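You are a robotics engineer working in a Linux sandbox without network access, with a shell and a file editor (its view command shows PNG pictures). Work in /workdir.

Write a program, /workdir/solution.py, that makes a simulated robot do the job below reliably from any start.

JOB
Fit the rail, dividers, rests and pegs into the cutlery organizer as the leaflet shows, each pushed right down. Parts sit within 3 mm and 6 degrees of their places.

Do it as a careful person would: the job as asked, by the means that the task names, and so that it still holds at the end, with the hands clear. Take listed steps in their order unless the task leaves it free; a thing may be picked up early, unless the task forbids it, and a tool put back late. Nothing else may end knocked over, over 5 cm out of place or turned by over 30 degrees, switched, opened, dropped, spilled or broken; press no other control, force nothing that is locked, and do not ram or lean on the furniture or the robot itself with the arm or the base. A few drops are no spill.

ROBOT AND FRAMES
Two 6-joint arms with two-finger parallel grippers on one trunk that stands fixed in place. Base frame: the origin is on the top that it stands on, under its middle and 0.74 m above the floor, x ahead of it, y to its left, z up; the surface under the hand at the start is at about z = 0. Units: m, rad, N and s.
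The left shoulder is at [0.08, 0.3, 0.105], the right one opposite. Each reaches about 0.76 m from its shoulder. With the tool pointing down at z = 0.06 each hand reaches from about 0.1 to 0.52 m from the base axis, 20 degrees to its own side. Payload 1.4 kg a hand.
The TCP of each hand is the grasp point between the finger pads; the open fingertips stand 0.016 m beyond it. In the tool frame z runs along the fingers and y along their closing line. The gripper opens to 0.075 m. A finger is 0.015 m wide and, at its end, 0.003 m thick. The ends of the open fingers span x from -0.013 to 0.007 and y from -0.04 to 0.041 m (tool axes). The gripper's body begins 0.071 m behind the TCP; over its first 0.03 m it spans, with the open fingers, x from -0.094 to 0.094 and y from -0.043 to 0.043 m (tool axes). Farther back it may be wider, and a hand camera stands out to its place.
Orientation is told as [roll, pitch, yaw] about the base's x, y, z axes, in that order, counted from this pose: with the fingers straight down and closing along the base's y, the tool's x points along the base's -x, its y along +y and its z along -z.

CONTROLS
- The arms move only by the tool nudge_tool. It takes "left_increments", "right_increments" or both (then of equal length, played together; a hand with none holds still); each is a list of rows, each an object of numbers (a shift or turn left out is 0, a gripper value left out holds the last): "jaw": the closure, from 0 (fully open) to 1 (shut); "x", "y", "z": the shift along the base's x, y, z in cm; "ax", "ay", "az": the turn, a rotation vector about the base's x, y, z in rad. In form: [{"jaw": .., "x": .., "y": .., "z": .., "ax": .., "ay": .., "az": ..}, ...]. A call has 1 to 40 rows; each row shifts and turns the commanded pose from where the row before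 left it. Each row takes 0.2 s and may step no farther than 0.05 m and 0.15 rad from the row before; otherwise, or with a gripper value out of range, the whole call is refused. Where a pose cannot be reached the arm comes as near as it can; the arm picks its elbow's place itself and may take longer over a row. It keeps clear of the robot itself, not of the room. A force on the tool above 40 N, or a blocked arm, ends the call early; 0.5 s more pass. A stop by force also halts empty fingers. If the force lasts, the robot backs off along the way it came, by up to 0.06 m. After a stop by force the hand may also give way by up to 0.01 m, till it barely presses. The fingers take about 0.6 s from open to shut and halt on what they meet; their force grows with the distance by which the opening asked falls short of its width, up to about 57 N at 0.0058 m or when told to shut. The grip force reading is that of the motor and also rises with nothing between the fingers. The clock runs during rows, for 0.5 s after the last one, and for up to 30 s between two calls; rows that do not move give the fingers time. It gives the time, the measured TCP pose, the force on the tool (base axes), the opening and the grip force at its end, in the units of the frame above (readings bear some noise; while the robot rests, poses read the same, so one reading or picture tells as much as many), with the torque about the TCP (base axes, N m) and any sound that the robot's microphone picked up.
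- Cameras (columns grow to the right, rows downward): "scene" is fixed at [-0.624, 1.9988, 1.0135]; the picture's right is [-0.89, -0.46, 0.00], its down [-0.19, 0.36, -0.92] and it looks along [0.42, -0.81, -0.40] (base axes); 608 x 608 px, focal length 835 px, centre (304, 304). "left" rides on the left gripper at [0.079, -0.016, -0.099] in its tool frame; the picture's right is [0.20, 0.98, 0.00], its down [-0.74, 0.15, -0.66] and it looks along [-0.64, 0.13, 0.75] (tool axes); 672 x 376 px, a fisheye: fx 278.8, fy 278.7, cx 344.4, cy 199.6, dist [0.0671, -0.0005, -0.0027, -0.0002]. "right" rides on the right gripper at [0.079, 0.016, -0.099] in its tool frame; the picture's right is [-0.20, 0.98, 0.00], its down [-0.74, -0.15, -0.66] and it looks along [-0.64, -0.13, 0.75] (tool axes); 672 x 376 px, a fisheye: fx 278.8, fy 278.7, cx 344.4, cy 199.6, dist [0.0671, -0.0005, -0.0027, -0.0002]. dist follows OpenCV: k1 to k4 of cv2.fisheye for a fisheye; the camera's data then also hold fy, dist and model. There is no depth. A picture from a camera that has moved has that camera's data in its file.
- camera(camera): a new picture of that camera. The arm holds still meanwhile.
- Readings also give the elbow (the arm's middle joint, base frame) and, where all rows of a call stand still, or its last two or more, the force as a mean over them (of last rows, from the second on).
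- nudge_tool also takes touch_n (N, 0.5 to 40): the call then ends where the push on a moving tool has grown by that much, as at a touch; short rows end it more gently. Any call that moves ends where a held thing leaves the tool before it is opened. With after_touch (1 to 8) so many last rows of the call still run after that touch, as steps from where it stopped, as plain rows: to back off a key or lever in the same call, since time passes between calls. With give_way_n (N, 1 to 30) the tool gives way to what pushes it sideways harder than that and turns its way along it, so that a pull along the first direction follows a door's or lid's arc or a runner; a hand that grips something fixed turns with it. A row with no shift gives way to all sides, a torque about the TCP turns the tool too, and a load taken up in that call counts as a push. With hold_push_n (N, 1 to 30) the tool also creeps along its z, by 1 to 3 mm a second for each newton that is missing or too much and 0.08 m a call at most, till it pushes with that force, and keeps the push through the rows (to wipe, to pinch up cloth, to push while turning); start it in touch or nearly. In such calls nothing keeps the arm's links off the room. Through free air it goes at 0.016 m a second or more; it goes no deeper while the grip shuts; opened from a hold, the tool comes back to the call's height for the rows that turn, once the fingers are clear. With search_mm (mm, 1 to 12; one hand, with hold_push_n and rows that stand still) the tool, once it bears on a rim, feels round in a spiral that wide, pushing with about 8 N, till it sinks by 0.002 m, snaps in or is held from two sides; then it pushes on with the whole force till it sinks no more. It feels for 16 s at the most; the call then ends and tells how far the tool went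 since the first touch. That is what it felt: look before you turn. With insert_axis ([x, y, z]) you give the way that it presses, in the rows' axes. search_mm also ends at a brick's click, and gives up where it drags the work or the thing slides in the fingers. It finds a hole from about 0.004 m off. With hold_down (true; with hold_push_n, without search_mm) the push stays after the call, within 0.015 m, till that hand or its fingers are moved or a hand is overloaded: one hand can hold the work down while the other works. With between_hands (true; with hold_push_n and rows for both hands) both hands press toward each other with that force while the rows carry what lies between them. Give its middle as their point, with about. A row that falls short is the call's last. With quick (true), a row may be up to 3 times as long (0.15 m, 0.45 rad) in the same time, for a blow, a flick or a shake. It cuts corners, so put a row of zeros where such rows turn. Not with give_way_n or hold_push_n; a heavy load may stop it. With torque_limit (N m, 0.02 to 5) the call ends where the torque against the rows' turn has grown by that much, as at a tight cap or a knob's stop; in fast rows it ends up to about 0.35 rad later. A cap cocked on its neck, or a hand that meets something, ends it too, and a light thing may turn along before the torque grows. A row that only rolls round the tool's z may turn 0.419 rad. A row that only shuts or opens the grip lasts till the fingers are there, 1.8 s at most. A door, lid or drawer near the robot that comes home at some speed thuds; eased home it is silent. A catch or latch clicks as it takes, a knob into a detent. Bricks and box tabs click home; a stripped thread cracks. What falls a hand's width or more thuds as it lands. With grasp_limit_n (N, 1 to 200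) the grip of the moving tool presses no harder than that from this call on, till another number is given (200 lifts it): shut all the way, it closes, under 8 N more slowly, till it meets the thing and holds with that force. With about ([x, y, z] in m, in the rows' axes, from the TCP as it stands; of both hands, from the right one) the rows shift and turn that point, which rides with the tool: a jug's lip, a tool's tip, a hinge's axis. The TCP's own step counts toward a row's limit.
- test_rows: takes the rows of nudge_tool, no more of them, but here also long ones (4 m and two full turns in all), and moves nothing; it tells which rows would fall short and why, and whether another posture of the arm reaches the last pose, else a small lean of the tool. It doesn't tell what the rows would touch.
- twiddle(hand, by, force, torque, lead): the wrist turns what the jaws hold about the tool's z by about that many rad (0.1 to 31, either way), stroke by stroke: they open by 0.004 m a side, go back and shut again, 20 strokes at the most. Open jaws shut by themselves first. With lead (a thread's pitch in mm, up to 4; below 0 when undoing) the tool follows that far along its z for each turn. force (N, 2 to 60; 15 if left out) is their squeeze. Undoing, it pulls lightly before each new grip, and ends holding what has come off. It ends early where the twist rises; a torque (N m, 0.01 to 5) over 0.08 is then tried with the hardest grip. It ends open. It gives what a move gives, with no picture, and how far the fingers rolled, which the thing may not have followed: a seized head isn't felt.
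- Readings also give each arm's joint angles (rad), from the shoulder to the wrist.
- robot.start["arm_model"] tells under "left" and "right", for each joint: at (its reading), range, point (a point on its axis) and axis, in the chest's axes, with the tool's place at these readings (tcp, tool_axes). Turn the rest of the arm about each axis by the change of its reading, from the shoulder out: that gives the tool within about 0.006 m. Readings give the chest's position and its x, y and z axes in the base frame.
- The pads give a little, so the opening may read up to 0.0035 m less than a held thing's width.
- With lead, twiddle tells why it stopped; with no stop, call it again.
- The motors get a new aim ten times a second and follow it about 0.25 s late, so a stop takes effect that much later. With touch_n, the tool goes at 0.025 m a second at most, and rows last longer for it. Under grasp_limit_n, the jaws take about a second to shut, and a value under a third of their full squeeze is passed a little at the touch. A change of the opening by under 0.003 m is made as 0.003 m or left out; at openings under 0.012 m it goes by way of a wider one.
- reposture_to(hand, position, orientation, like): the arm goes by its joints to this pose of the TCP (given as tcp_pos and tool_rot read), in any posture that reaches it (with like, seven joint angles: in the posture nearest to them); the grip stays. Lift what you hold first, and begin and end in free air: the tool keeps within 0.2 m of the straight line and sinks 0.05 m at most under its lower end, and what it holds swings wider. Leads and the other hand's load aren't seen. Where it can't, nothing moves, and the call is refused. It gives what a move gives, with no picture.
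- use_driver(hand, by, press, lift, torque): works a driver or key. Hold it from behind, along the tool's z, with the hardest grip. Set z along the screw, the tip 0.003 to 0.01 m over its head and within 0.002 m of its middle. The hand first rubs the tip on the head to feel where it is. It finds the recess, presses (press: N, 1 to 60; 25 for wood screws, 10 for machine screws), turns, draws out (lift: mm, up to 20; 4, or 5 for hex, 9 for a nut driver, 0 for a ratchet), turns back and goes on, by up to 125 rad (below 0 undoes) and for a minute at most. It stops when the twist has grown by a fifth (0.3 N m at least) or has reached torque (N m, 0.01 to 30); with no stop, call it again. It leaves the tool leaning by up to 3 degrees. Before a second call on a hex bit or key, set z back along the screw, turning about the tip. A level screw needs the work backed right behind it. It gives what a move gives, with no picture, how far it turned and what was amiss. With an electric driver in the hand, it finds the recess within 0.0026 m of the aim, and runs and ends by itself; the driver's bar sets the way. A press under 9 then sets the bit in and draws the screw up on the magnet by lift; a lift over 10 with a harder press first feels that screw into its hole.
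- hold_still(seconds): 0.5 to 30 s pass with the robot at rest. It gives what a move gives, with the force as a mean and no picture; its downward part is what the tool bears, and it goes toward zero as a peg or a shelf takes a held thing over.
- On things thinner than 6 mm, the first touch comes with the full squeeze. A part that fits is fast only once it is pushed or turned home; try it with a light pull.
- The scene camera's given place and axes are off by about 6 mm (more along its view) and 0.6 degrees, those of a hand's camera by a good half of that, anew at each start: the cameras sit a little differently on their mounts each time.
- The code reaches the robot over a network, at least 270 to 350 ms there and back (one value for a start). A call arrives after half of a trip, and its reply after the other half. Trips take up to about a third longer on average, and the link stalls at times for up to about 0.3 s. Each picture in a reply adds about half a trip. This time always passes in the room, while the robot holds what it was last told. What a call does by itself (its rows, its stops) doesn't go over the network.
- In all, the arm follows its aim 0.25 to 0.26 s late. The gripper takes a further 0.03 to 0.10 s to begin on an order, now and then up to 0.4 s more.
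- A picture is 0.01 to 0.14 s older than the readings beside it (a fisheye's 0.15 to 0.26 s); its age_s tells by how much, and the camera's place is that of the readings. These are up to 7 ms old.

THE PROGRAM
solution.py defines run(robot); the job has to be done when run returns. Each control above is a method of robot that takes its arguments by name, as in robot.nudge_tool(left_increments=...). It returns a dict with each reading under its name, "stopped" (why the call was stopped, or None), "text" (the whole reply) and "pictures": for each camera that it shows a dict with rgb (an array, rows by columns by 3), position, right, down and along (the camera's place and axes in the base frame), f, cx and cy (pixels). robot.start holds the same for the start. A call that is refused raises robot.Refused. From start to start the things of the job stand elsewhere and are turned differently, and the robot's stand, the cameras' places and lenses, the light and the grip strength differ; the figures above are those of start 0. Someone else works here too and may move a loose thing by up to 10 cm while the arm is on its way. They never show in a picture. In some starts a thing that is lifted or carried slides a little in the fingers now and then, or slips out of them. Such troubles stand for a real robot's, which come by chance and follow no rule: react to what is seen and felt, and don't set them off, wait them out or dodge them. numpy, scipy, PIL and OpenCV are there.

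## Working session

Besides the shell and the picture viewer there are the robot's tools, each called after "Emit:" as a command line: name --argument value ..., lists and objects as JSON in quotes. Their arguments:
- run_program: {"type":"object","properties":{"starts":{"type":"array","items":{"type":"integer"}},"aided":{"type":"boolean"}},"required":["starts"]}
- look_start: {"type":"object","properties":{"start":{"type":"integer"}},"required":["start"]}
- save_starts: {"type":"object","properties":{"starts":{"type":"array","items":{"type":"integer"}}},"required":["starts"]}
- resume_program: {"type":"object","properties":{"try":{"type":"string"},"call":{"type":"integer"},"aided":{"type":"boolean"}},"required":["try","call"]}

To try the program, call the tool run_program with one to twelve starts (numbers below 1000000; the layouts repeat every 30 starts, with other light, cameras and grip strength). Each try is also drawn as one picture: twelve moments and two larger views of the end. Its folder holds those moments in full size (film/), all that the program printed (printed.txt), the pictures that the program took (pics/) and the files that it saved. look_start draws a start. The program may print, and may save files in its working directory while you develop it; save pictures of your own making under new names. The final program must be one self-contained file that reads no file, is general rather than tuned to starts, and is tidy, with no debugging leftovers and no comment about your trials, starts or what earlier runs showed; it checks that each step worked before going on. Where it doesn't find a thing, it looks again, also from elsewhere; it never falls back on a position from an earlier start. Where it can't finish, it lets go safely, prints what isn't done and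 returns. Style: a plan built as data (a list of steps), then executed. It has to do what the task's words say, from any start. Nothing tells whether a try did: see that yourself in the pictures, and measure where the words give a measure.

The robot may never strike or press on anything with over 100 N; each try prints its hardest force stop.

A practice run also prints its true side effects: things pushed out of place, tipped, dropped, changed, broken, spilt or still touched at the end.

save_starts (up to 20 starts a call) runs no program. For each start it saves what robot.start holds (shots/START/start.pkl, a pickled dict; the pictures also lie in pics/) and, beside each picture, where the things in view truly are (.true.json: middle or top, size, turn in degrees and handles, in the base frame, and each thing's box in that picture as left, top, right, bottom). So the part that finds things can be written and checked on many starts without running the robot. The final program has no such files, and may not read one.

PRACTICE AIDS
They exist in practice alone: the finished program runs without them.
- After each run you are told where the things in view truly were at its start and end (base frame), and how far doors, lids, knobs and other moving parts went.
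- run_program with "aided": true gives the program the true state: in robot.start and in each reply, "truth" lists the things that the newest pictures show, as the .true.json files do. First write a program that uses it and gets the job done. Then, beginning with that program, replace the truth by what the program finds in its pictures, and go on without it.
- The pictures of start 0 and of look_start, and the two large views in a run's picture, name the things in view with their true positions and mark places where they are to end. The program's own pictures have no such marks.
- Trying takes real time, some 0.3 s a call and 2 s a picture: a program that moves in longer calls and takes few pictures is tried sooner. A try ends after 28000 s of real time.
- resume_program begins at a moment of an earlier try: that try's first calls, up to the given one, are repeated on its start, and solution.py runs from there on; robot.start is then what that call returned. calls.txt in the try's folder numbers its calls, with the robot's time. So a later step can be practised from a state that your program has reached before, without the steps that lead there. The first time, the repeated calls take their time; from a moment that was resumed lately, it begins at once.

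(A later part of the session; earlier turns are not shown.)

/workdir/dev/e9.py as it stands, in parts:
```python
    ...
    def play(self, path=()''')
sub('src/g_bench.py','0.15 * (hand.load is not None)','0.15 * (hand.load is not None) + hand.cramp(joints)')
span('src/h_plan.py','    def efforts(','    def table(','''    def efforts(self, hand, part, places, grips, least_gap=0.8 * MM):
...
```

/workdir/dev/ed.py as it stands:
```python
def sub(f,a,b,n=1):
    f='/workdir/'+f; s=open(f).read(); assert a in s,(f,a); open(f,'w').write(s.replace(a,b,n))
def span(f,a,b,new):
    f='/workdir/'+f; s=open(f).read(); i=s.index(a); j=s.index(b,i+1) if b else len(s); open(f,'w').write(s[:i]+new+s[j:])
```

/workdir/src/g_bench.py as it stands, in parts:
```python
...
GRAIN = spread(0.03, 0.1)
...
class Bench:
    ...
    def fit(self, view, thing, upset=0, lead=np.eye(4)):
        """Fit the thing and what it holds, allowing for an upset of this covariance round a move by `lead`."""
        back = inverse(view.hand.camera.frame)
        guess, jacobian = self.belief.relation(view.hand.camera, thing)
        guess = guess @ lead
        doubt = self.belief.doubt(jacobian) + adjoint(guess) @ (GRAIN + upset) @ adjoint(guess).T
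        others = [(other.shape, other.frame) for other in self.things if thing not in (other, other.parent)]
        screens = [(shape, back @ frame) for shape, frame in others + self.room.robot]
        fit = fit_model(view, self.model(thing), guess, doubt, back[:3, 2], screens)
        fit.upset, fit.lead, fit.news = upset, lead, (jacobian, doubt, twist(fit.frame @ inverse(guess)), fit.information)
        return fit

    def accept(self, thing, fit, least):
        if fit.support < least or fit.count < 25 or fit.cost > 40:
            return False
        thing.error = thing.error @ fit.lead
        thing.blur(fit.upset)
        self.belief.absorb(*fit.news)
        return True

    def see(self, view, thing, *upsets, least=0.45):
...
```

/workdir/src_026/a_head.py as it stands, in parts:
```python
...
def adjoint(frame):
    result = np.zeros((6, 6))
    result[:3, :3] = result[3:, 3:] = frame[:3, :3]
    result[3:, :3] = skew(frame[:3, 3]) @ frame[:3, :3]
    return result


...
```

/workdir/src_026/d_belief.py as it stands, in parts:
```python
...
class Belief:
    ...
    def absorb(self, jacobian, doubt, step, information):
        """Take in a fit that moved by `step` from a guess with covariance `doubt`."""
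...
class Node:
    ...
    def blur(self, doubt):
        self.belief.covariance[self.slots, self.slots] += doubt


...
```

Emit:
run_program --starts '[54,57,1,2,60,61,62,63,64,65,66,67]' --aided true

```text
start 54: the program ran to its end; ended at 1636 s after 622 calls; force stops 0; side effects: none; picture: runs/028_start54/film.png
truly, at the start (base frame, m): cutlery organizer middle [0.334, 0.313, 0.03], turned -85.0 degrees; cross rail middle [0.36, 0.68, 0.028], turned 0.0 degrees; long divider middle [0.305, 0.64, 0.028], turned 0.0 degrees; long divider middle [0.305, 0.6, 0.028], turned 0.0 degrees; long divider middle [0.305, 0.56, 0.028], turned 0.0 degrees; short divider middle [0.393, 0.015, 0.028], turned 0.0 degrees; short divider middle [0.393, -0.055, 0.028], turned 0.0 degrees; dish peg middle [0.26, 0.035, 0.043], turned -90.0 degrees; dish peg middle [0.26, -0.02, 0.043], turned -90.0 degrees; dish peg middle [0.26, -0.075, 0.043], turned -90.0 degrees; dish peg middle [0.315, 0.035, 0.043], turned -90.0 degrees; dish peg middle [0.315, -0.02, 0.043], turned -90.0 degrees; dish peg middle [0.315, -0.075, 0.043], turned -90.0 degrees; cutlery rest middle [0.113, 0.174, 0.02], turned -163.0 degrees; cutlery rest middle [0.054, 0.115, 0.02], turned 39.0 degrees; cutlery rest middle [0.087, -0.116, 0.02], turned -64.0 degrees
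truly, at the end (base frame, m): cutlery organizer middle [0.335, 0.313, 0.03], turned -85.0 degrees; cross rail middle [0.397, 0.318, 0.037], turned -85.0 degrees; long divider middle [0.335, 0.318, 0.037], turned 5.0 degrees; long divider middle [0.329, 0.376, 0.037], turned 5.0 degrees; long divider middle [0.324, 0.435, 0.037], turned 5.0 degrees; short divider middle [0.427, 0.265, 0.037], turned 5.0 degrees; short divider middle [0.433, 0.204, 0.037], turned 5.0 degrees; dish peg middle [0.376, 0.25, 0.043], turned 5.0 degrees; dish peg middle [0.328, 0.29, 0.043], turned -84.0 degrees; dish peg middle [0.285, 0.285, 0.043], turned -84.0 degrees; dish peg middle [0.38, 0.206, 0.043], turned 6.0 degrees; dish peg middle [0.34, 0.158, 0.043], turned -85.0 degrees; dish peg middle [0.297, 0.154, 0.043], turned -115.0 degrees; cutlery rest middle [0.341, 0.349, 0.025], turned 95.0 degrees; cutlery rest middle [0.331, 0.466, 0.025], turned -85.0 degrees; cutlery rest middle [0.336, 0.406, 0.025], turned 95.0 degrees
All parts are fitted.
JUDGE OK [1.1 0. ]
cpu 66 pictures 148 troubles 0 jams 2

start 57: the program ran to its end; ended at 571 s after 211 calls; force stops 0; side effects: org short0 is still touched; picture: runs/028_start57/film.png
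truly, at the start (base frame, m): cutlery organizer middle [0.33, 0.261, 0.03], turned -92.0 degrees; cross rail middle [0.36, 0.63, 0.028], turned 0.0 degrees; long divider middle [0.305, 0.59, 0.028], turned 0.0 degrees; long divider middle [0.305, 0.55, 0.028], turned 0.0 degrees; long divider middle [0.305, 0.51, 0.028], turned 0.0 degrees; short divider middle [0.393, -0.035, 0.028], turned 0.0 degrees; short divider middle [0.393, -0.105, 0.028], turned 0.0 degrees; dish peg middle [0.26, -0.015, 0.043], turned -90.0 degrees; dish peg middle [0.26, -0.07, 0.043], turned -90.0 degrees; dish peg middle [0.26, -0.125, 0.043], turned -90.0 degrees; dish peg middle [0.315, -0.015, 0.043], turned -90.0 degrees; dish peg middle [0.315, -0.07, 0.043], turned -90.0 degrees; dish peg middle [0.315, -0.125, 0.043], turned -90.0 degrees; cutlery rest middle [0.142, 0.051, 0.02], turned -125.0 degrees; cutlery rest middle [0.13, -0.09, 0.009], turned 110.0 degrees; cutlery rest middle [0.0, -0.103, 0.02], turned 136.0 degrees
truly, at the end (base frame, m): cutlery organizer middle [0.33, 0.261, 0.03], turned -92.0 degrees; cross rail middle [0.392, 0.259, 0.037], turned -92.0 degrees; long divider middle [0.331, 0.267, 0.037], turned -2.0 degrees; long divider middle [0.333, 0.325, 0.037], turned -2.0 degrees; long divider middle [0.335, 0.383, 0.037], turned -2.0 degrees; short divider middle [0.416, 0.201, 0.089], turned -2.0 degrees; short divider middle [0.393, -0.105, 0.028], turned 0.0 degrees; dish peg middle [0.26, -0.07, 0.043], turned -90.0 degrees; dish peg middle [0.26, -0.125, 0.043], turned -90.0 degrees; dish peg middle [0.315, -0.125, 0.043], turned -90.0 degrees; cutlery rest middle [0.142, 0.051, 0.02], turned -125.0 degrees; cutlery rest middle [0.13,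 -0.09, 0.009], turned 110.0 degrees; cutlery rest middle [0.0, -0.103, 0.02], turned 136.0 degrees; leaflet middle [0.587, 0.244, 0.133], turned -88.0 degrees
JUDGE BAD short divider 1(1,0,52) short divider 2(60,0,70) rest 1(415,33,-5) rest 2(363,33,-5) n11 [0.8 0. ]
CRASH LinAlgError('Matrix is not positive definite')
cpu 36 pictures 53 troubles 0 jams 0

start 1: the program ran to its end; ended at 1849 s after 681 calls; force stops 0; side effects: org peg5 is still touched; picture: runs/028_start1/film.png
truly, at the start (base frame, m): cutlery organizer middle [0.33, 0.299, 0.03], turned 91.0 degrees; cross rail middle [0.36, 0.68, 0.028], turned 0.0 degrees; long divider middle [0.305, 0.64, 0.028], turned 0.0 degrees; long divider middle [0.305, 0.6, 0.028], turned 0.0 degrees; long divider middle [0.305, 0.56, 0.028], turned 0.0 degrees; short divider middle [0.393, 0.015, 0.028], turned 0.0 degrees; short divider middle [0.393, -0.055, 0.028], turned 0.0 degrees; dish peg middle [0.26, 0.035, 0.043], turned -90.0 degrees; dish peg middle [0.26, -0.02, 0.043], turned -90.0 degrees; dish peg middle [0.26, -0.075, 0.043], turned -90.0 degrees; dish peg middle [0.315, 0.035, 0.043], turned -90.0 degrees; dish peg middle [0.315, -0.02, 0.043], turned -90.0 degrees; dish peg middle [0.315, -0.075, 0.043], turned -90.0 degrees; cutlery rest middle [0.14, 0.182, 0.02], turned 13.0 degrees; cutlery rest middle [0.112, 0.054, 0.02], turned -101.0 degrees; cutlery rest middle [0.049, -0.12, 0.02], turned 75.0 degrees
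truly, at the end (base frame, m): cutlery organizer middle [0.33, 0.299, 0.03], turned 91.0 degrees; cross rail middle [0.269, 0.297, 0.037], turned 91.0 degrees; long divider middle [0.334, 0.177, 0.037], turned -179.0 degrees; long divider middle [0.332, 0.235, 0.037], turned -178.0 degrees; long divider middle [0.331, 0.293, 0.037], turned -178.0 degrees; short divider middle [0.24, 0.415, 0.037], turned -178.0 degrees; short divider middle [0.242, 0.352, 0.037], turned -179.0 degrees; dish peg middle [0.292, 0.408, 0.043], turned 2.0 degrees; dish peg middle [0.338, 0.321, 0.043], turned 77.0 degrees; dish peg middle [0.382, 0.323, 0.043], turned 77.0 degrees; dish peg middle [0.293, 0.364, 0.043], turned -59.0 degrees; dish peg middle [0.335, 0.453, 0.043], turned 92.0 degrees; dish peg middle [0.376, 0.452, 0.135], turned 16.0 degrees; cutlery rest middle [0.322, 0.206, 0.025], turned -88.0 degrees; cutlery rest middle [0.324, 0.146, 0.025], turned -89.0 degrees; cutlery rest middle [0.32, 0.264, 0.025], turned -89.0 degrees
JUDGE BAD peg 6(1,0,15) n1 [1.9 1. ]
CRASH LinAlgError('Matrix is not positive definite')
cpu 79 pictures 167 troubles 3 jams 1

start 2: the program ran to its end; ended at 1887 s after 722 calls; force stops 0; side effects: none; picture: runs/028_start2/film.png
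truly, at the start (base frame, m): cutlery organizer middle [0.28, -0.05, 0.03], turned -5.0 degrees; cross rail middle [0.36, 0.28, 0.028], turned 0.0 degrees; long divider middle [0.305, 0.24, 0.028], turned 0.0 degrees; long divider middle [0.305, 0.2, 0.028], turned 0.0 degrees; long divider middle [0.305, 0.16, 0.028], turned 0.0 degrees; short divider middle [0.393, -0.385, 0.028], turned 0.0 degrees; short divider middle [0.393, -0.455, 0.028], turned 0.0 degrees; dish peg middle [0.26, -0.365, 0.043], turned -90.0 degrees; dish peg middle [0.26, -0.42, 0.043], turned -90.0 degrees; dish peg middle [0.26, -0.475, 0.043], turned -90.0 degrees; dish peg middle [0.315, -0.365, 0.043], turned -90.0 degrees; dish peg middle [0.315, -0.42, 0.043], turned -90.0 degrees; dish peg middle [0.315, -0.475, 0.043], turned -90.0 degrees; cutlery rest middle [0.193, -0.295, 0.009], turned -169.0 degrees; cutlery rest middle [0.2, -0.42, 0.025], turned -90.0 degrees; cutlery rest middle [0.181, -0.589, 0.02], turned -93.0 degrees
truly, at the end (base frame, m): cutlery organizer middle [0.28, -0.05, 0.03], turned -5.0 degrees; cross rail middle [0.285, 0.012, 0.037], turned -5.0 degrees; long divider middle [0.216, -0.045, 0.037], turned 86.0 degrees; long divider middle [0.273, -0.05, 0.037], turned 85.0 degrees; long divider middle [0.158, -0.04, 0.037], turned 85.0 degrees; short divider middle [0.343, 0.033, 0.037], turned 85.0 degrees; dish peg middle [0.43, -0.115, 0.043], turned -81.0 degrees; dish peg middle [0.298, -0.104, 0.043], turned -36.0 degrees; dish peg middle [0.349, -0.02, 0.043], turned 25.0 degrees; dish peg middle [0.393, -0.024, 0.043], turned -5.0 degrees; dish peg middle [0.302, -0.061, 0.043], turned -62.0 degrees; cutlery rest middle [0.246, -0.037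, 0.025], turned 176.0 degrees; cutlery rest middle [0.188, -0.032, 0.025], turned -4.0 degrees
All parts are fitted.
JUDGE OK [1.3 1. ]
cpu 79 pictures 169 troubles 0 jams 4

start 60: the program ran to its end; ended at 1762 s after 656 calls; force stops 0; side effects: none; picture: runs/028_start60/film.png
truly, at the start (base frame, m): cutlery organizer middle [0.303, 0.211, 0.03], turned -73.0 degrees; cross rail middle [0.36, 0.58, 0.028], turned 0.0 degrees; long divider middle [0.305, 0.54, 0.028], turned 0.0 degrees; long divider middle [0.305, 0.5, 0.028], turned 0.0 degrees; long divider middle [0.305, 0.46, 0.028], turned 0.0 degrees; short divider middle [0.393, -0.085, 0.028], turned 0.0 degrees; short divider middle [0.393, -0.155, 0.028], turned 0.0 degrees; dish peg middle [0.26, -0.065, 0.043], turned -90.0 degrees; dish peg middle [0.26, -0.12, 0.043], turned -90.0 degrees; dish peg middle [0.26, -0.175, 0.043], turned -90.0 degrees; dish peg middle [0.315, -0.065, 0.043], turned -90.0 degrees; dish peg middle [0.315, -0.12, 0.043], turned -90.0 degrees; dish peg middle [0.315, -0.175, 0.043], turned -90.0 degrees; cutlery rest middle [0.14, -0.092, 0.009], turned -75.0 degrees; cutlery rest middle [0.087, -0.153, 0.02], turned 177.0 degrees; cutlery rest middle [0.249, -0.264, 0.02], turned -14.0 degrees
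truly, at the end (base frame, m): cutlery organizer middle [0.303, 0.211, 0.03], turned -73.0 degrees; cross rail middle [0.362, 0.229, 0.037], turned -73.0 degrees; long divider middle [0.3, 0.217, 0.037], turned 17.0 degrees; long divider middle [0.284, 0.273, 0.037], turned 17.0 degrees; long divider middle [0.266, 0.328, 0.037], turned 17.0 degrees; short divider middle [0.403, 0.184, 0.037], turned 18.0 degrees; short divider middle [0.422, 0.125, 0.037], turned 18.0 degrees; dish peg middle [0.357, 0.158, 0.043], turned 18.0 degrees; dish peg middle [0.301, 0.187, 0.043], turned -87.0 degrees; dish peg middle [0.26, 0.174, 0.043], turned -88.0 degrees; dish peg middle [0.37, 0.116, 0.043], turned 3.0 degrees; dish peg middle [0.341, 0.061, 0.043], turned -73.0 degrees; dish peg middle [0.299, 0.048, 0.043], turned -29.0 degrees; cutlery rest middle [0.302, 0.248, 0.025], turned 108.0 degrees; cutlery rest middle [0.267, 0.36, 0.025], turned 107.0 degrees; cutlery rest middle [0.284, 0.303, 0.025], turned 108.0 degrees
All parts are fitted.
JUDGE OK [1.5 1. ]
cpu 77 pictures 157 troubles 0 jams 0

start 61: the program ran to its end; ended at 1910 s after 707 calls; force stops 0; side effects: none; picture: runs/028_start61/film.png
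truly, at the start (base frame, m): cutlery organizer middle [0.33, 0.299, 0.03], turned 91.0 degrees; cross rail middle [0.36, 0.68, 0.028], turned 0.0 degrees; long divider middle [0.305, 0.64, 0.028], turned 0.0 degrees; long divider middle [0.305, 0.6, 0.028], turned 0.0 degrees; long divider middle [0.305, 0.56, 0.028], turned 0.0 degrees; short divider middle [0.393, 0.015, 0.028], turned 0.0 degrees; short divider middle [0.393, -0.055, 0.028], turned 0.0 degrees; dish peg middle [0.26, 0.035, 0.043], turned -90.0 degrees; dish peg middle [0.26, -0.02, 0.043], turned -90.0 degrees; dish peg middle [0.26, -0.075, 0.043], turned -90.0 degrees; dish peg middle [0.315, 0.035, 0.043], turned -90.0 degrees; dish peg middle [0.315, -0.02, 0.043], turned -90.0 degrees; dish peg middle [0.315, -0.075, 0.043], turned -90.0 degrees; cutlery rest middle [0.14, 0.182, 0.02], turned 13.0 degrees; cutlery rest middle [0.112, 0.054, 0.02], turned -101.0 degrees; cutlery rest middle [0.049, -0.12, 0.02], turned 75.0 degrees
truly, at the end (base frame, m): cutlery organizer middle [0.33, 0.299, 0.03], turned 91.0 degrees; cross rail middle [0.269, 0.298, 0.037], turned 91.0 degrees; long divider middle [0.333, 0.177, 0.037], turned -178.0 degrees; long divider middle [0.331, 0.235, 0.037], turned -179.0 degrees; long divider middle [0.33, 0.293, 0.037], turned -179.0 degrees; short divider middle [0.24, 0.415, 0.037], turned -178.0 degrees; short divider middle [0.241, 0.353, 0.037], turned -178.0 degrees; dish peg middle [0.292, 0.408, 0.043], turned 2.0 degrees; dish peg middle [0.338, 0.322, 0.043], turned 76.0 degrees; dish peg middle [0.382, 0.323, 0.043], turned 77.0 degrees; dish peg middle [0.293, 0.365, 0.043], turned -59.0 degrees; dish peg middle [0.335, 0.454, 0.043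], turned 91.0 degrees; dish peg middle [0.379, 0.455, 0.043], turned 60.0 degrees; cutlery rest middle [0.322, 0.205, 0.025], turned -89.0 degrees; cutlery rest middle [0.324, 0.146, 0.025], turned -89.0 degrees; cutlery rest middle [0.321, 0.263, 0.025], turned -89.0 degrees
All parts are fitted.
JUDGE OK [1.4 1. ]
cpu 74 pictures 165 troubles 0 jams 3

start 62: the program ran to its end; ended at 1807 s after 696 calls; force stops 0; side effects: none; picture: runs/028_start62/film.png
truly, at the start (base frame, m): cutlery organizer middle [0.28, -0.05, 0.03], turned -5.0 degrees; cross rail middle [0.36, 0.28, 0.028], turned 0.0 degrees; long divider middle [0.305, 0.24, 0.028], turned 0.0 degrees; long divider middle [0.305, 0.2, 0.028], turned 0.0 degrees; long divider middle [0.305, 0.16, 0.028], turned 0.0 degrees; short divider middle [0.393, -0.385, 0.028], turned 0.0 degrees; short divider middle [0.393, -0.455, 0.028], turned 0.0 degrees; dish peg middle [0.26, -0.365, 0.043], turned -90.0 degrees; dish peg middle [0.26, -0.42, 0.043], turned -90.0 degrees; dish peg middle [0.26, -0.475, 0.043], turned -90.0 degrees; dish peg middle [0.315, -0.365, 0.043], turned -90.0 degrees; dish peg middle [0.315, -0.42, 0.043], turned -90.0 degrees; dish peg middle [0.315, -0.475, 0.043], turned -90.0 degrees; cutlery rest middle [0.193, -0.295, 0.009], turned -169.0 degrees; cutlery rest middle [0.2, -0.42, 0.025], turned -90.0 degrees; cutlery rest middle [0.181, -0.589, 0.02], turned -93.0 degrees
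truly, at the end (base frame, m): cutlery organizer middle [0.28, -0.05, 0.03], turned -5.0 degrees; cross rail middle [0.285, 0.012, 0.037], turned -4.0 degrees; long divider middle [0.217, -0.045, 0.037], turned 85.0 degrees; long divider middle [0.275, -0.05, 0.037], turned 85.0 degrees; long divider middle [0.159, -0.04, 0.037], turned 85.0 degrees; short divider middle [0.343, 0.033, 0.037], turned 86.0 degrees; short divider middle [0.405, 0.028, 0.037], turned 85.0 degrees; dish peg middle [0.43, -0.115, 0.043], turned -78.0 degrees; dish peg middle [0.298, -0.104, 0.043], turned -35.0 degrees; dish peg middle [0.433, -0.07, 0.043], turned -35.0 degrees; dish peg middle [0.349, -0.02, 0.043], turned 24.0 degrees; dish peg middle [0.393, -0.023, 0.043], turned 10.0 degrees; dish peg middle [0.302, -0.06, 0.043], turned -63.0 degrees; cutlery rest middle [0.246, -0.037, 0.025], turned 176.0 degrees; cutlery rest middle [0.129, -0.028, 0.025], turned 175.0 degrees; cutlery rest middle [0.188, -0.032, 0.025], turned -4.0 degrees
All parts are fitted.
JUDGE OK [1.9 1. ]
cpu 77 pictures 162 troubles 0 jams 2

start 63: the program ran to its end; ended at 1573 s after 603 calls; force stops 0; side effects: none; picture: runs/028_start63/film.png
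truly, at the start (base frame, m): cutlery organizer middle [0.304, -0.179, 0.03], turned -87.0 degrees; cross rail middle [0.36, 0.18, 0.028], turned 0.0 degrees; long divider middle [0.305, 0.14, 0.028], turned 0.0 degrees; long divider middle [0.305, 0.1, 0.028], turned 0.0 degrees; long divider middle [0.305, 0.06, 0.028], turned 0.0 degrees; short divider middle [0.393, -0.485, 0.028], turned 0.0 degrees; short divider middle [0.393, -0.555, 0.028], turned 0.0 degrees; dish peg middle [0.26, -0.465, 0.043], turned -90.0 degrees; dish peg middle [0.26, -0.52, 0.043], turned -90.0 degrees; dish peg middle [0.26, -0.575, 0.043], turned -90.0 degrees; dish peg middle [0.315, -0.465, 0.043], turned -90.0 degrees; dish peg middle [0.315, -0.52, 0.043], turned -90.0 degrees; dish peg middle [0.315, -0.575, 0.043], turned -90.0 degrees; cutlery rest middle [0.135, -0.419, 0.02], turned -154.0 degrees; cutlery rest middle [0.106, -0.615, 0.02], turned -155.0 degrees; cutlery rest middle [0.196, -0.674, 0.02], turned 17.0 degrees
truly, at the end (base frame, m): cutlery organizer middle [0.304, -0.179, 0.03], turned -87.0 degrees; cross rail middle [0.366, -0.175, 0.037], turned -87.0 degrees; long divider middle [0.304, -0.172, 0.037], turned 3.0 degrees; long divider middle [0.301, -0.116, 0.037], turned 3.0 degrees; long divider middle [0.297, -0.057, 0.037], turned 3.0 degrees; short divider middle [0.394, -0.229, 0.037], turned 4.0 degrees; short divider middle [0.397, -0.291, 0.037], turned 3.0 degrees; dish peg middle [0.346, -0.287, 0.043], turned 4.0 degrees; dish peg middle [0.305, -0.333, 0.043], turned -12.0 degrees; dish peg middle [0.297, -0.201, 0.043], turned 79.0 degrees; dish peg middle [0.253, -0.204, 0.043], turned 93.0 degrees; dish peg middle [0.261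, -0.336, 0.043], turned -131.0 degrees; cutlery rest middle [0.312, -0.143, 0.025], turned 93.0 degrees; cutlery rest middle [0.305, -0.026, 0.025], turned 93.0 degrees; cutlery rest middle [0.309, -0.086, 0.025], turned 93.0 degrees; worn cartridge middle [0.198, 0.84, 0.034], turned -90.0 degrees
All parts are fitted.
JUDGE OK [1.6 1. ]
cpu 64 pictures 140 troubles 0 jams 2

start 64: the program ran to its end; ended at 1868 s after 698 calls; force stops 0; side effects: none; picture: runs/028_start64/film.png
truly, at the start (base frame, m): cutlery organizer middle [0.326, -0.191, 0.03], turned 82.0 degrees; cross rail middle [0.36, 0.18, 0.028], turned 0.0 degrees; long divider middle [0.305, 0.14, 0.028], turned 0.0 degrees; long divider middle [0.305, 0.1, 0.028], turned 0.0 degrees; long divider middle [0.305, 0.06, 0.028], turned 0.0 degrees; short divider middle [0.393, -0.485, 0.028], turned 0.0 degrees; short divider middle [0.393, -0.555, 0.028], turned 0.0 degrees; dish peg middle [0.26, -0.465, 0.043], turned -90.0 degrees; dish peg middle [0.26, -0.52, 0.043], turned -90.0 degrees; dish peg middle [0.26, -0.575, 0.043], turned -90.0 degrees; dish peg middle [0.315, -0.465, 0.043], turned -90.0 degrees; dish peg middle [0.315, -0.52, 0.043], turned -90.0 degrees; dish peg middle [0.315, -0.575, 0.043], turned -90.0 degrees; cutlery rest middle [0.152, -0.457, 0.02], turned 63.0 degrees; cutlery rest middle [0.016, -0.426, 0.02], turned -123.0 degrees; cutlery rest middle [0.016, -0.561, 0.02], turned -34.0 degrees
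truly, at the end (base frame, m): cutlery organizer middle [0.326, -0.191, 0.03], turned 82.0 degrees; cross rail middle [0.264, -0.183, 0.037], turned 82.0 degrees; long divider middle [0.324, -0.197, 0.037], turned 172.0 degrees; long divider middle [0.309, -0.312, 0.037], turned 172.0 degrees; long divider middle [0.317, -0.254, 0.037], turned 172.0 degrees; dish peg middle [0.398, -0.045, 0.043], turned 37.0 degrees; dish peg middle [0.337, -0.17, 0.043], turned 67.0 degrees; dish peg middle [0.3, -0.12, 0.043], turned -68.0 degrees; dish peg middle [0.381, -0.176, 0.043], turned 23.0 degrees; cutlery rest middle [0.295, -0.341, 0.025], turned -98.0 degrees; worn cartridge middle [0.198, 0.84, 0.034], turned -90.0 degrees
All parts are fitted.
JUDGE OK [1.5 1. ]
cpu 70 pictures 166 troubles 0 jams 6

start 65: the program ran to its end; ended at 779 s after 304 calls; force stops 0; side effects: org rest2 is still touched; picture: runs/028_start65/film.png
truly, at the start (base frame, m): cutlery organizer middle [0.333, -0.186, 0.03], turned -92.0 degrees; cross rail middle [0.36, 0.18, 0.028], turned 0.0 degrees; long divider middle [0.305, 0.14, 0.028], turned 0.0 degrees; long divider middle [0.305, 0.1, 0.028], turned 0.0 degrees; long divider middle [0.305, 0.06, 0.028], turned 0.0 degrees; short divider middle [0.393, -0.485, 0.028], turned 0.0 degrees; short divider middle [0.393, -0.555, 0.028], turned 0.0 degrees; dish peg middle [0.26, -0.465, 0.043], turned -90.0 degrees; dish peg middle [0.26, -0.52, 0.043], turned -90.0 degrees; dish peg middle [0.26, -0.575, 0.043], turned -90.0 degrees; dish peg middle [0.315, -0.465, 0.043], turned -90.0 degrees; dish peg middle [0.315, -0.52, 0.043], turned -90.0 degrees; dish peg middle [0.315, -0.575, 0.043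], turned -90.0 degrees; cutlery rest middle [0.14, -0.436, 0.009], turned 87.0 degrees; cutlery rest middle [0.037, -0.468, 0.02], turned 150.0 degrees; cutlery rest middle [0.058, -0.542, 0.02], turned -48.0 degrees
truly, at the end (base frame, m): cutlery organizer middle [0.333, -0.186, 0.03], turned -92.0 degrees; cross rail middle [0.395, -0.188, 0.037], turned -92.0 degrees; long divider middle [0.333, -0.18, 0.037], turned -2.0 degrees; long divider middle [0.336, -0.121, 0.037], turned -2.0 degrees; long divider middle [0.337, -0.064, 0.037], turned -2.0 degrees; short divider middle [0.419, -0.245, 0.037], turned -2.0 degrees; short divider middle [0.416, -0.307, 0.037], turned -2.0 degrees; dish peg middle [0.26, -0.465, 0.043], turned -90.0 degrees; dish peg middle [0.26, -0.52, 0.043], turned -90.0 degrees; dish peg middle [0.26, -0.575, 0.043], turned -90.0 degrees; dish peg middle [0.315, -0.465, 0.043], turned -90.0 degrees; dish peg middle [0.315, -0.52, 0.043], turned -90.0 degrees; dish peg middle [0.315, -0.575, 0.043], turned -90.0 degrees; cutlery rest middle [0.14, -0.436, 0.009], turned 87.0 degrees; cutlery rest middle [0.037, -0.468, 0.02], turned 150.0 degrees; cutlery rest middle [0.347, -0.033, 0.075], turned 89.0 degrees
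JUDGE BAD rest 1(2,1,50) rest 2(58,0,80) rest 3(116,0,80) peg 1(217,0,0) n9 [1.3 0. ]
CRASH LinAlgError('Matrix is not positive definite')
cpu 42 pictures 76 troubles 0 jams 0

start 66: the program ran to its end; ended at 374 s after 130 calls; force stops 0; side effects: org long1 is still touched; picture: runs/028_start66/film.png
truly, at the start (base frame, m): cutlery organizer middle [0.331, 0.26, 0.03], turned -91.0 degrees; cross rail middle [0.36, 0.63, 0.028], turned 0.0 degrees; long divider middle [0.307, 0.589, 0.028], turned 0.0 degrees; long divider middle [0.305, 0.55, 0.028], turned 0.0 degrees; long divider middle [0.305, 0.51, 0.028], turned 0.0 degrees; short divider middle [0.393, -0.035, 0.028], turned 0.0 degrees; short divider middle [0.393, -0.105, 0.028], turned 0.0 degrees; dish peg middle [0.26, -0.015, 0.043], turned -90.0 degrees; dish peg middle [0.26, -0.07, 0.043], turned -90.0 degrees; dish peg middle [0.26, -0.125, 0.043], turned -90.0 degrees; dish peg middle [0.315, -0.015, 0.043], turned -90.0 degrees; dish peg middle [0.315, -0.07, 0.043], turned -90.0 degrees; dish peg middle [0.315, -0.125, 0.043], turned -90.0 degrees; cutlery rest middle [0.095, -0.087, 0.02], turned 114.0 degrees; cutlery rest middle [0.139, -0.198, 0.02], turned -149.0 degrees; leaflet middle [0.605, 0.236, 0.133], turned -91.0 degrees
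truly, at the end (base frame, m): cutlery organizer middle [0.331, 0.26, 0.03], turned -91.0 degrees; cross rail middle [0.393, 0.259, 0.037], turned -91.0 degrees; long divider middle [0.307, 0.589, 0.028], turned 0.0 degrees; long divider middle [0.3, 0.55, 0.089], turned 0.0 degrees; long divider middle [0.334, 0.382, 0.037], turned -1.0 degrees; short divider middle [0.393, -0.035, 0.028], turned 0.0 degrees; short divider middle [0.393, -0.105, 0.028], turned 0.0 degrees; dish peg middle [0.26, -0.015, 0.043], turned -90.0 degrees; dish peg middle [0.26, -0.07, 0.043], turned -90.0 degrees; dish peg middle [0.26, -0.125, 0.043], turned -90.0 degrees; dish peg middle [0.315, -0.015, 0.043], turned -90.0 degrees; dish peg middle [0.315, -0.07, 0.043], turned -90.0 degrees; dish peg middle [0.315, -0.125, 0.043], turned -90.0 degrees; cutlery rest middle [0.095, -0.087, 0.02], turned 114.0 degrees; cutlery rest middle [0.139, -0.198, 0.02], turned -149.0 degrees
JUDGE BAD long divider 2(58,0,0) long divider 3(116,0,0) short divider 1(239,1,-9) short divider 2(177,1,-9) n13 [0.9 0. ]
CRASH LinAlgError('Matrix is not positive definite')
cpu 32 pictures 35 troubles 0 jams 0

start 67: the program ran to its end; ended at 1420 s after 549 calls; force stops 0; side effects: none; picture: runs/028_start67/film.png
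truly, at the start (base frame, m): cutlery organizer middle [0.322, 0.32, 0.03], turned -81.0 degrees; cross rail middle [0.36, 0.68, 0.028], turned 0.0 degrees; long divider middle [0.305, 0.64, 0.028], turned 0.0 degrees; long divider middle [0.305, 0.6, 0.028], turned 0.0 degrees; long divider middle [0.305, 0.56, 0.028], turned 0.0 degrees; short divider middle [0.393, 0.015, 0.028], turned 0.0 degrees; short divider middle [0.393, -0.055, 0.028], turned 0.0 degrees; dish peg middle [0.26, 0.035, 0.043], turned -90.0 degrees; dish peg middle [0.26, -0.02, 0.043], turned -90.0 degrees; dish peg middle [0.26, -0.075, 0.043], turned -90.0 degrees; dish peg middle [0.315, 0.035, 0.043], turned -90.0 degrees; dish peg middle [0.315, -0.02, 0.043], turned -90.0 degrees; dish peg middle [0.315, -0.075, 0.043], turned -90.0 degrees; cutlery rest middle [0.154, 0.051, 0.02], turned 58.0 degrees; cutlery rest middle [0.2, -0.02, 0.025], turned -90.0 degrees; cutlery rest middle [0.268, -0.166, 0.02], turned 57.0 degrees
truly, at the end (base frame, m): cutlery organizer middle [0.322, 0.32, 0.03], turned -81.0 degrees; cross rail middle [0.383, 0.329, 0.037], turned -81.0 degrees; long divider middle [0.321, 0.326, 0.037], turned 9.0 degrees; long divider middle [0.312, 0.383, 0.037], turned 9.0 degrees; long divider middle [0.303, 0.441, 0.037], turned 9.0 degrees; short divider middle [0.417, 0.278, 0.037], turned 9.0 degrees; short divider middle [0.427, 0.217, 0.037], turned 9.0 degrees; dish peg middle [0.368, 0.26, 0.043], turned 10.0 degrees; dish peg middle [0.317, 0.296, 0.043], turned -80.0 degrees; dish peg middle [0.274, 0.289, 0.043], turned -80.0 degrees; dish peg middle [0.375, 0.216, 0.043], turned 9.0 degrees; dish peg middle [0.338, 0.166, 0.043], turned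 -81.0 degrees; dish peg middle [0.295, 0.159, 0.043], turned -111.0 degrees; cutlery rest middle [0.317, 0.413, 0.025], turned -81.0 degrees; cutlery rest middle [0.307, 0.472, 0.025], turned 99.0 degrees; cutlery rest middle [0.326, 0.355, 0.025], turned -81.0 degrees
All parts are fitted.
JUDGE OK [1.2 0. ]
cpu 58 pictures 130 troubles 0 jams 0
```

```bash
cd /workdir/dev && grep -B12 "LinAlgError" ../runs/028_start66/trace.txt | cut -c1-160 | head -30; grep -E "WIDE" ../runs/028_start{57,1,65,66}/trace.txt | tail -12; PYTHONPATH=. python3 - <<'EOF'
from ed import *
sub('src/g_bench.py','''        guess = guess @ lead
        doubt = self.belief.doubt(jacobian) + adjoint(guess) @ (GRAIN + upset) @ adjoint(guess).T
''','''        doubt = self.belief.doubt(jacobian) + adjoint(guess) @ (GRAIN + upset) @ adjoint(guess).T
        guess = guess @ lead
''')
sub('src/g_bench.py','''        thing.error = thing.error @ fit.lead
        thing.blur(fit.upset)
        self.belief.absorb(*fit.news)
''','''        thing.blur(fit.upset)
        self.belief.absorb(*fit.news)
        thing.error = thing.error @ fit.lead
''')
EOF
cd ..; grep -E "=====|TROUBLE|STOP|FEEL|examine ->|\] find " runs/028_start1/trace.txt | tail -14 | cut -c1-200
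```

```text
  File "solution.py", line 1956, in fit
    f=_fit(s,v,t,upset,lead); f.view=v; f.guess=s.belief.relation(v.hand.camera,t)[0]
  File "solution.py", line 1086, in fit
    fit = fit_model(view, self.model(thing), guess, doubt, back[:3, 2], screens)
  File "solution.py", line 472, in fit_model
    for start in rough_poses(picture, contour, guess, doubt, draws, starts)]
                 ~~~~~~~~~~~^^^^^^^^^^^^^^^^^^^^^^^^^^^^^^^^^^^^^^^^^^^^^^^
  File "solution.py", line 480, in rough_poses
    root = np.linalg.cholesky(doubt)
    r = gufunc(a, signature=signature)
    raise LinAlgError("Matrix is not positive definite")
numpy.linalg.LinAlgError: Matrix is not positive definite
../runs/028_start1/trace.txt:[373 t1036 p91]    fit rest 0.81 n317 c0 [-1.4 -0.6 -1.6 -1.4  0.9  0.7] WIDE 
../runs/028_start1/trace.txt:[406 t1115 p98]    fit organizer 0.77 n900 c4 [ 0.7 -0.   0.5 -0.   0.   0.2] WIDE 
../runs/028_start1/trace.txt:[414 t1132 p100]    fit organizer 0.75 n900 c16 [-0.  -1.1  1.  -0.1  0.   0. ] WIDE 
../runs/028_start1/trace.txt:[677 t1840 p165]    fit peg 0.59 n81 c5 [ 3.1 -5.4 -6.4 -4.  -2.3  0. ] WIDE 
../runs/028_start65/trace.txt:[33 t108 p15]    fit rest 0.88 n140 c3 [ 0.   1.8  2.9 -0.6  0.3  0. ] WIDE 
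../runs/028_start65/trace.txt:[39 t126 p18]    fit rest 0.87 n309 c1 [ 0.   1.   0.   0.7  1.1 -0.3] WIDE 
../runs/028_start65/trace.txt:[52 t162 p23]    fit organizer 0.87 n900 c3 [-1.2  2.5  1.1  0.1 -0.1  0.2] WIDE 
../runs/028_start65/trace.txt:[80 t231 p25]    fit rail 0.91 n117 c4 [-0.7  0.2 -1.7 -0.   1.2 -0. ] WIDE 
../runs/028_start65/trace.txt:[249 t646 p61]    fit short divider 0.85 n88 c1 [-0.7  0.   0.4  0.   1.3  0. ] WIDE 
../runs/028_start65/trace.txt:[294 t751 p71]    fit rest 0.87 n231 c2 [-1.3 -3.1 -4.8  0.5  0.6  0.1] WIDE 
../runs/028_start65/trace.txt:[301 t772 p74]    fit rest 0.88 n108 c7 [-0.4  0.2 -3.   0.2  0.  -0.1] WIDE 
../runs/028_start66/trace.txt:[127 t370 p33]    fit long divider 0.64 n221 c21 [  4.2   0.3 -19.6   0.3  -3.5  -0.1] WIDE 
[309 t866 p76] fit =========== short divider 2
[371 t1030 p90] fit =========== rest 1
[404 t1112 p97] FEEL -1.8
[427 t1160 p102] fit =========== rest 2
[464 t1254 p110] fit =========== rest 3
[465 t1262 p110] TROUBLE in pick no free way for the right arm
[535 t1453 p125] fit =========== peg 1
[560 t1517 p132] fit =========== peg 2
[586 t1586 p139] fit =========== peg 3
[611 t1653 p146] fit =========== peg 4
[635 t1719 p153] fit =========== peg 5
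[662 t1793 p160] fit =========== peg 6
[677 t1840 p165] TROUBLE in insert the peg is far off its line
[677 t1840 p165] TROUBLE in put the peg is far off its line
```

```bash
cd /workdir; grep -A40 "peg 6" runs/028_start1/trace.txt | head -42 | cut -c1-190; grep -B8 -A6 "no free way" runs/028_start1/trace.txt | cut -c1-190; cd dev; CROP=200,20,500,300 COLS=4 python3 show.py 028_1 1.2 162 163 164 165
```

```text
[662 t1793 p160] fit =========== peg 6
[662 t1793 p160] plan 
[662 t1793 p160] pick peg left cost 6.7 at [310.3 -79.   15.6] tool [ 0.  0. 52.] tilt 0.38
[664 t1801 p161]    fit board 0.82 n827 c2 [ 0.2 -1.   0.6 -0.2 -0.2 -0.1]  
[664 t1801 p161]    fit peg 0.86 n154 c0 [0.1 0.  0.  0.1 0.  0. ]  
[669 t1813 p162]    fit board 0.79 n854 c3 [ 0.5  0.2 -0.5  0.  -0.2  0.2]  
[669 t1813 p162]    fit peg 0.93 n74 c1 [-0.1 -0.   0.3  0.2  0.1 -0. ]  
[671 t1818 p163]    fit peg 0.91 n74 c1 [-0.  -0.  -0.1  0.1  0.1 -0. ]  
[671 t1818 p163] pick done, slid [ 0.   0.3 -0.   0.  -0.1 -0.1] w16.5
[671 t1818 p163] put 
[671 t1818 p163] destination organizer [366.6 451.9  15.1]
[673 t1829 p163] insert organizer [366.6 451.9  15.1]
[674 t1829 p164]    fit organizer 0.78 n900 c4 [ 1.6 -0.8 -0.7 -0.2 -0.1  0.2]  
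[674 t1829 p164]    fit peg 0.93 n74 c1 [ 0.  -0.1 -0.1 -0.  -0.  -0. ]  
[674 t1829 p164] watch [-0.4  2.1 82.7 -0.4  2.1 82.7] F[2.4 0.5 0.7] w16.5
[677 t1840 p165]    fit organizer 0.76 n900 c1 [-0.7 -0.  -0.  -0.1 -0.  -0. ]  
[677 t1840 p165]    fit peg 0.59 n81 c5 [ 3.1 -5.4 -6.4 -4.  -2.3  0. ] WIDE 
[677 t1840 p165] watch [ 4.5 -9.2  8.1  4.5 -9.2  8.1] F[0.1 1.  0. ] w16.5
[677 t1840 p165] TROUBLE in insert the peg is far off its line
[677 t1840 p165] TROUBLE in put the peg is far off its line
[677 t1840 p165] back_off 
[678 t1844 p165] put 
[678 t1844 p165] destination organizer [366.5 451.9  15.1]
[679 t1848 p165] insert organizer [366.5 451.9  15.1]
[680 t1848 p166]    fit organizer 0.83 n900 c3 [ 0.6  0.2 -1.4  0.  -0.   0.1]  
[680 t1848 p166] Traceback (most recent call last):
  File "solution.py", line 2029, in run
    try: _run(Spy(robot))
         ~~~~^^^^^^^^^^^^
  File "solution.py", line 1929, in run
    Job(robot).do(PLAN)
    ~~~~~~~~~~~~~^^^^^^
  File "solution.py", line 1917, in do
    self.fit(step)
    ~~~~~~~~^^^^^^
  File "solution.py", line 1975, in g
    try: return f(s,*a,**k)
                ~^^^^^^^^^^
  File "solution.py", line 1862, in fit
    self.put(self.leg)
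    ~~~~~~~~^^^^^^^^^^
[459 t1247 p108] thread gate 10 try [0. 0. 0.] read [-0.5 -0.2 -0.2 -0.5  0.2 -0.1] F[-3.3  0.2  8.4] lag -2 met [-0.  -0.2  0.6 -0.  -0.1  0.8] [0, 1]
[460 t1247 p109]    fit organizer 0.76 n900 c2 [ 0.5 -0.3 -0.4 -0.  -0.   0.2]  
[460 t1247 p109] watch [-0.  -0.7  0.3 -0.  -0.5  0.4] F[-3.3  0.2  8.4] w17.2
[464 t1254 p110]    fit organizer 0.75 n900 c1 [-0.3  0.   0.3  0.   0.  -0.1]  
[464 t1254 p110]    fit rest 0.69 n164 c2 [-0.4 -0.5 -0.   0.  -0.   0.8]  
[464 t1254 p110] fit =========== rest 3
[464 t1254 p110] plan 
[464 t1254 p110] pick rest right cost 17.9 at [  44.6 -127.7   10.6] tool [ 0.  0. 23.] tilt 0.30
[465 t1262 p110] TROUBLE in pick no free way for the right arm
[465 t1262 p110] back_off 
[465 t1262 p110] plan 
[465 t1262 p110] pick rest right cost 18.1 at [  44.6 -127.7   10.6] tool [ 0.  0. 24.] tilt 0.00
[467 t1274 p111]    fit organizer 0.84 n604 c3 [-0.4 -0.5 -2.2  0.1  0.3 -0.2]  
[467 t1274 p111]    fit board 0.82 n531 c1 [-0.2 -0.2  0.3 -0.1 -0.   0.1]  
[467 t1274 p111]    fit rest 0.84 n256 c2 [-0.1 -0.4 -0.1 -0.3 -0.1  0.1]  
167
```

View /workdir/pics/a.png

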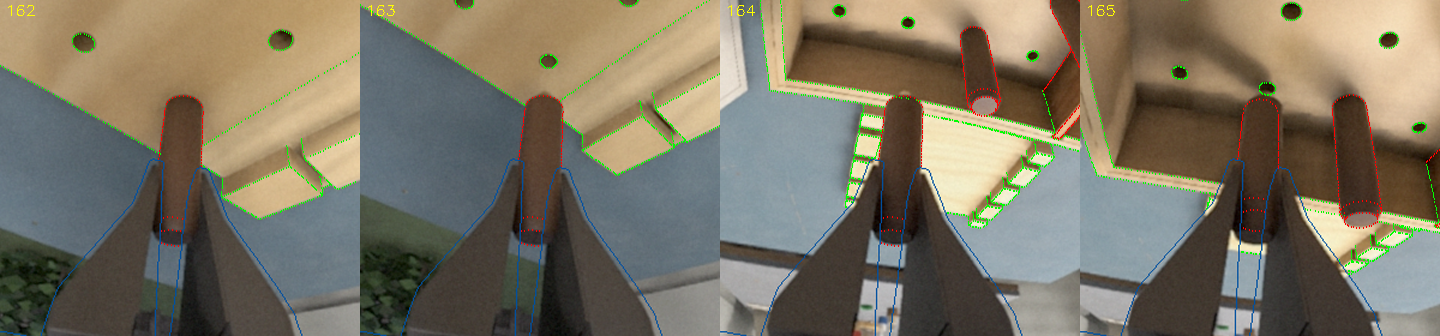

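```bash
cd /workdir/dev; cat e4.py; cat e1.py | head -40
```

```text
from show import *
def tf(t): return flat(*t['centre'][:2],t['yaw']*DEG)
def mid_of(n):
    sh=SH[n]; return np.array([0,0,(sh.high[2]-0.01)/2]) if n in('rest','peg') else (sh.low+sh.high)/2
for d in sorted(glob.glob('/workdir/runs/0*_start*/log.pkl')):
    run=d.split('/')[-2]
    if int(run[:3])<int(sys.argv[1]): continue
    L=pickle.load(open(d,'rb')); nc=0
    for i in range(1,len(L)):
        k=L[i]['load']
        if k is None or L[i-1]['load'] is not None: continue
        n=L[i]['things'][k][0]; fs=[f for f in L[i-1]['fits'] if f['thing']==k]
        if not fs: continue
        nc+=1; g=carry(fs[0]['mount']@fs[0]['guess'],mid_of(n)); out=[]
        for e in L[i+1:i+3]:
            if e['load']!=k or not e['truth']: break
            tr=[t for t in e['truth'] if t['name']=='cutlery organizer']
            if not tr or not any(f['thing']==0 and f['support']>0.55 for f in e['fits']): continue
            X=e['things'][0][1]@inverse(tf(tr[0])); tool=e['cam']@inverse(e['mount'])
            cs=[(carry(inverse(tool)@X,t['centre']),t['tilt']) for t in e['truth'] if n.split()[-1] in t['name']]
            if cs:
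                c,tl=min(cs,key=lambda c:norm(c[0]-g)); out.append(((c-g)*1000,-tool[2,:3],tl))
        if out and 3.5<norm(out[0][0])<30 and norm(out[-1][0])>3.5: print(run,i,n,out[0][0].round(1),out[-1][0].round(1),'g',out[0][1].round(2),'tilt',out[0][2])
from show import *
import sys
run=sys.argv[1]; L=load(run)
def tf(t): return flat(*t['centre'][:2],t['yaw']*DEG)
for i in range(int(sys.argv[2]),int(sys.argv[3])):
    e=L[i]; T=e['truth']
    if e['load'] is None: continue
    n,F=e['things'][e['load']]; sh=SH[n]
    tr=[t for t in T if t['name']=='cutlery organizer']
    if not tr: continue
    TF=tf(tr[0]); BF=e['things'][0][1]
    mid=(sh.low+sh.high)/2
    if n in('rest','peg'): mid=np.array([0,0,(sh.high[2]-0.01)/2])
    b=carry(inverse(BF)@F,mid)
    c=min([t for t in T if n.split()[-1] in t['name']],key=lambda t:norm(carry(inverse(TF),t['centre'])-b))
    print(i,n,'bel',b*1000,'true-bel',(carry(inverse(TF),c['centre'])-b)*1000,'yaw bel %.1f true %.1f'%(yaw_of(inverse(BF)@F)/DEG,c['yaw']-tr[0]['yaw']),np.array(c['size'])*1000,'tilt',(inverse(BF)@F)[:2,2]/DEG)
```

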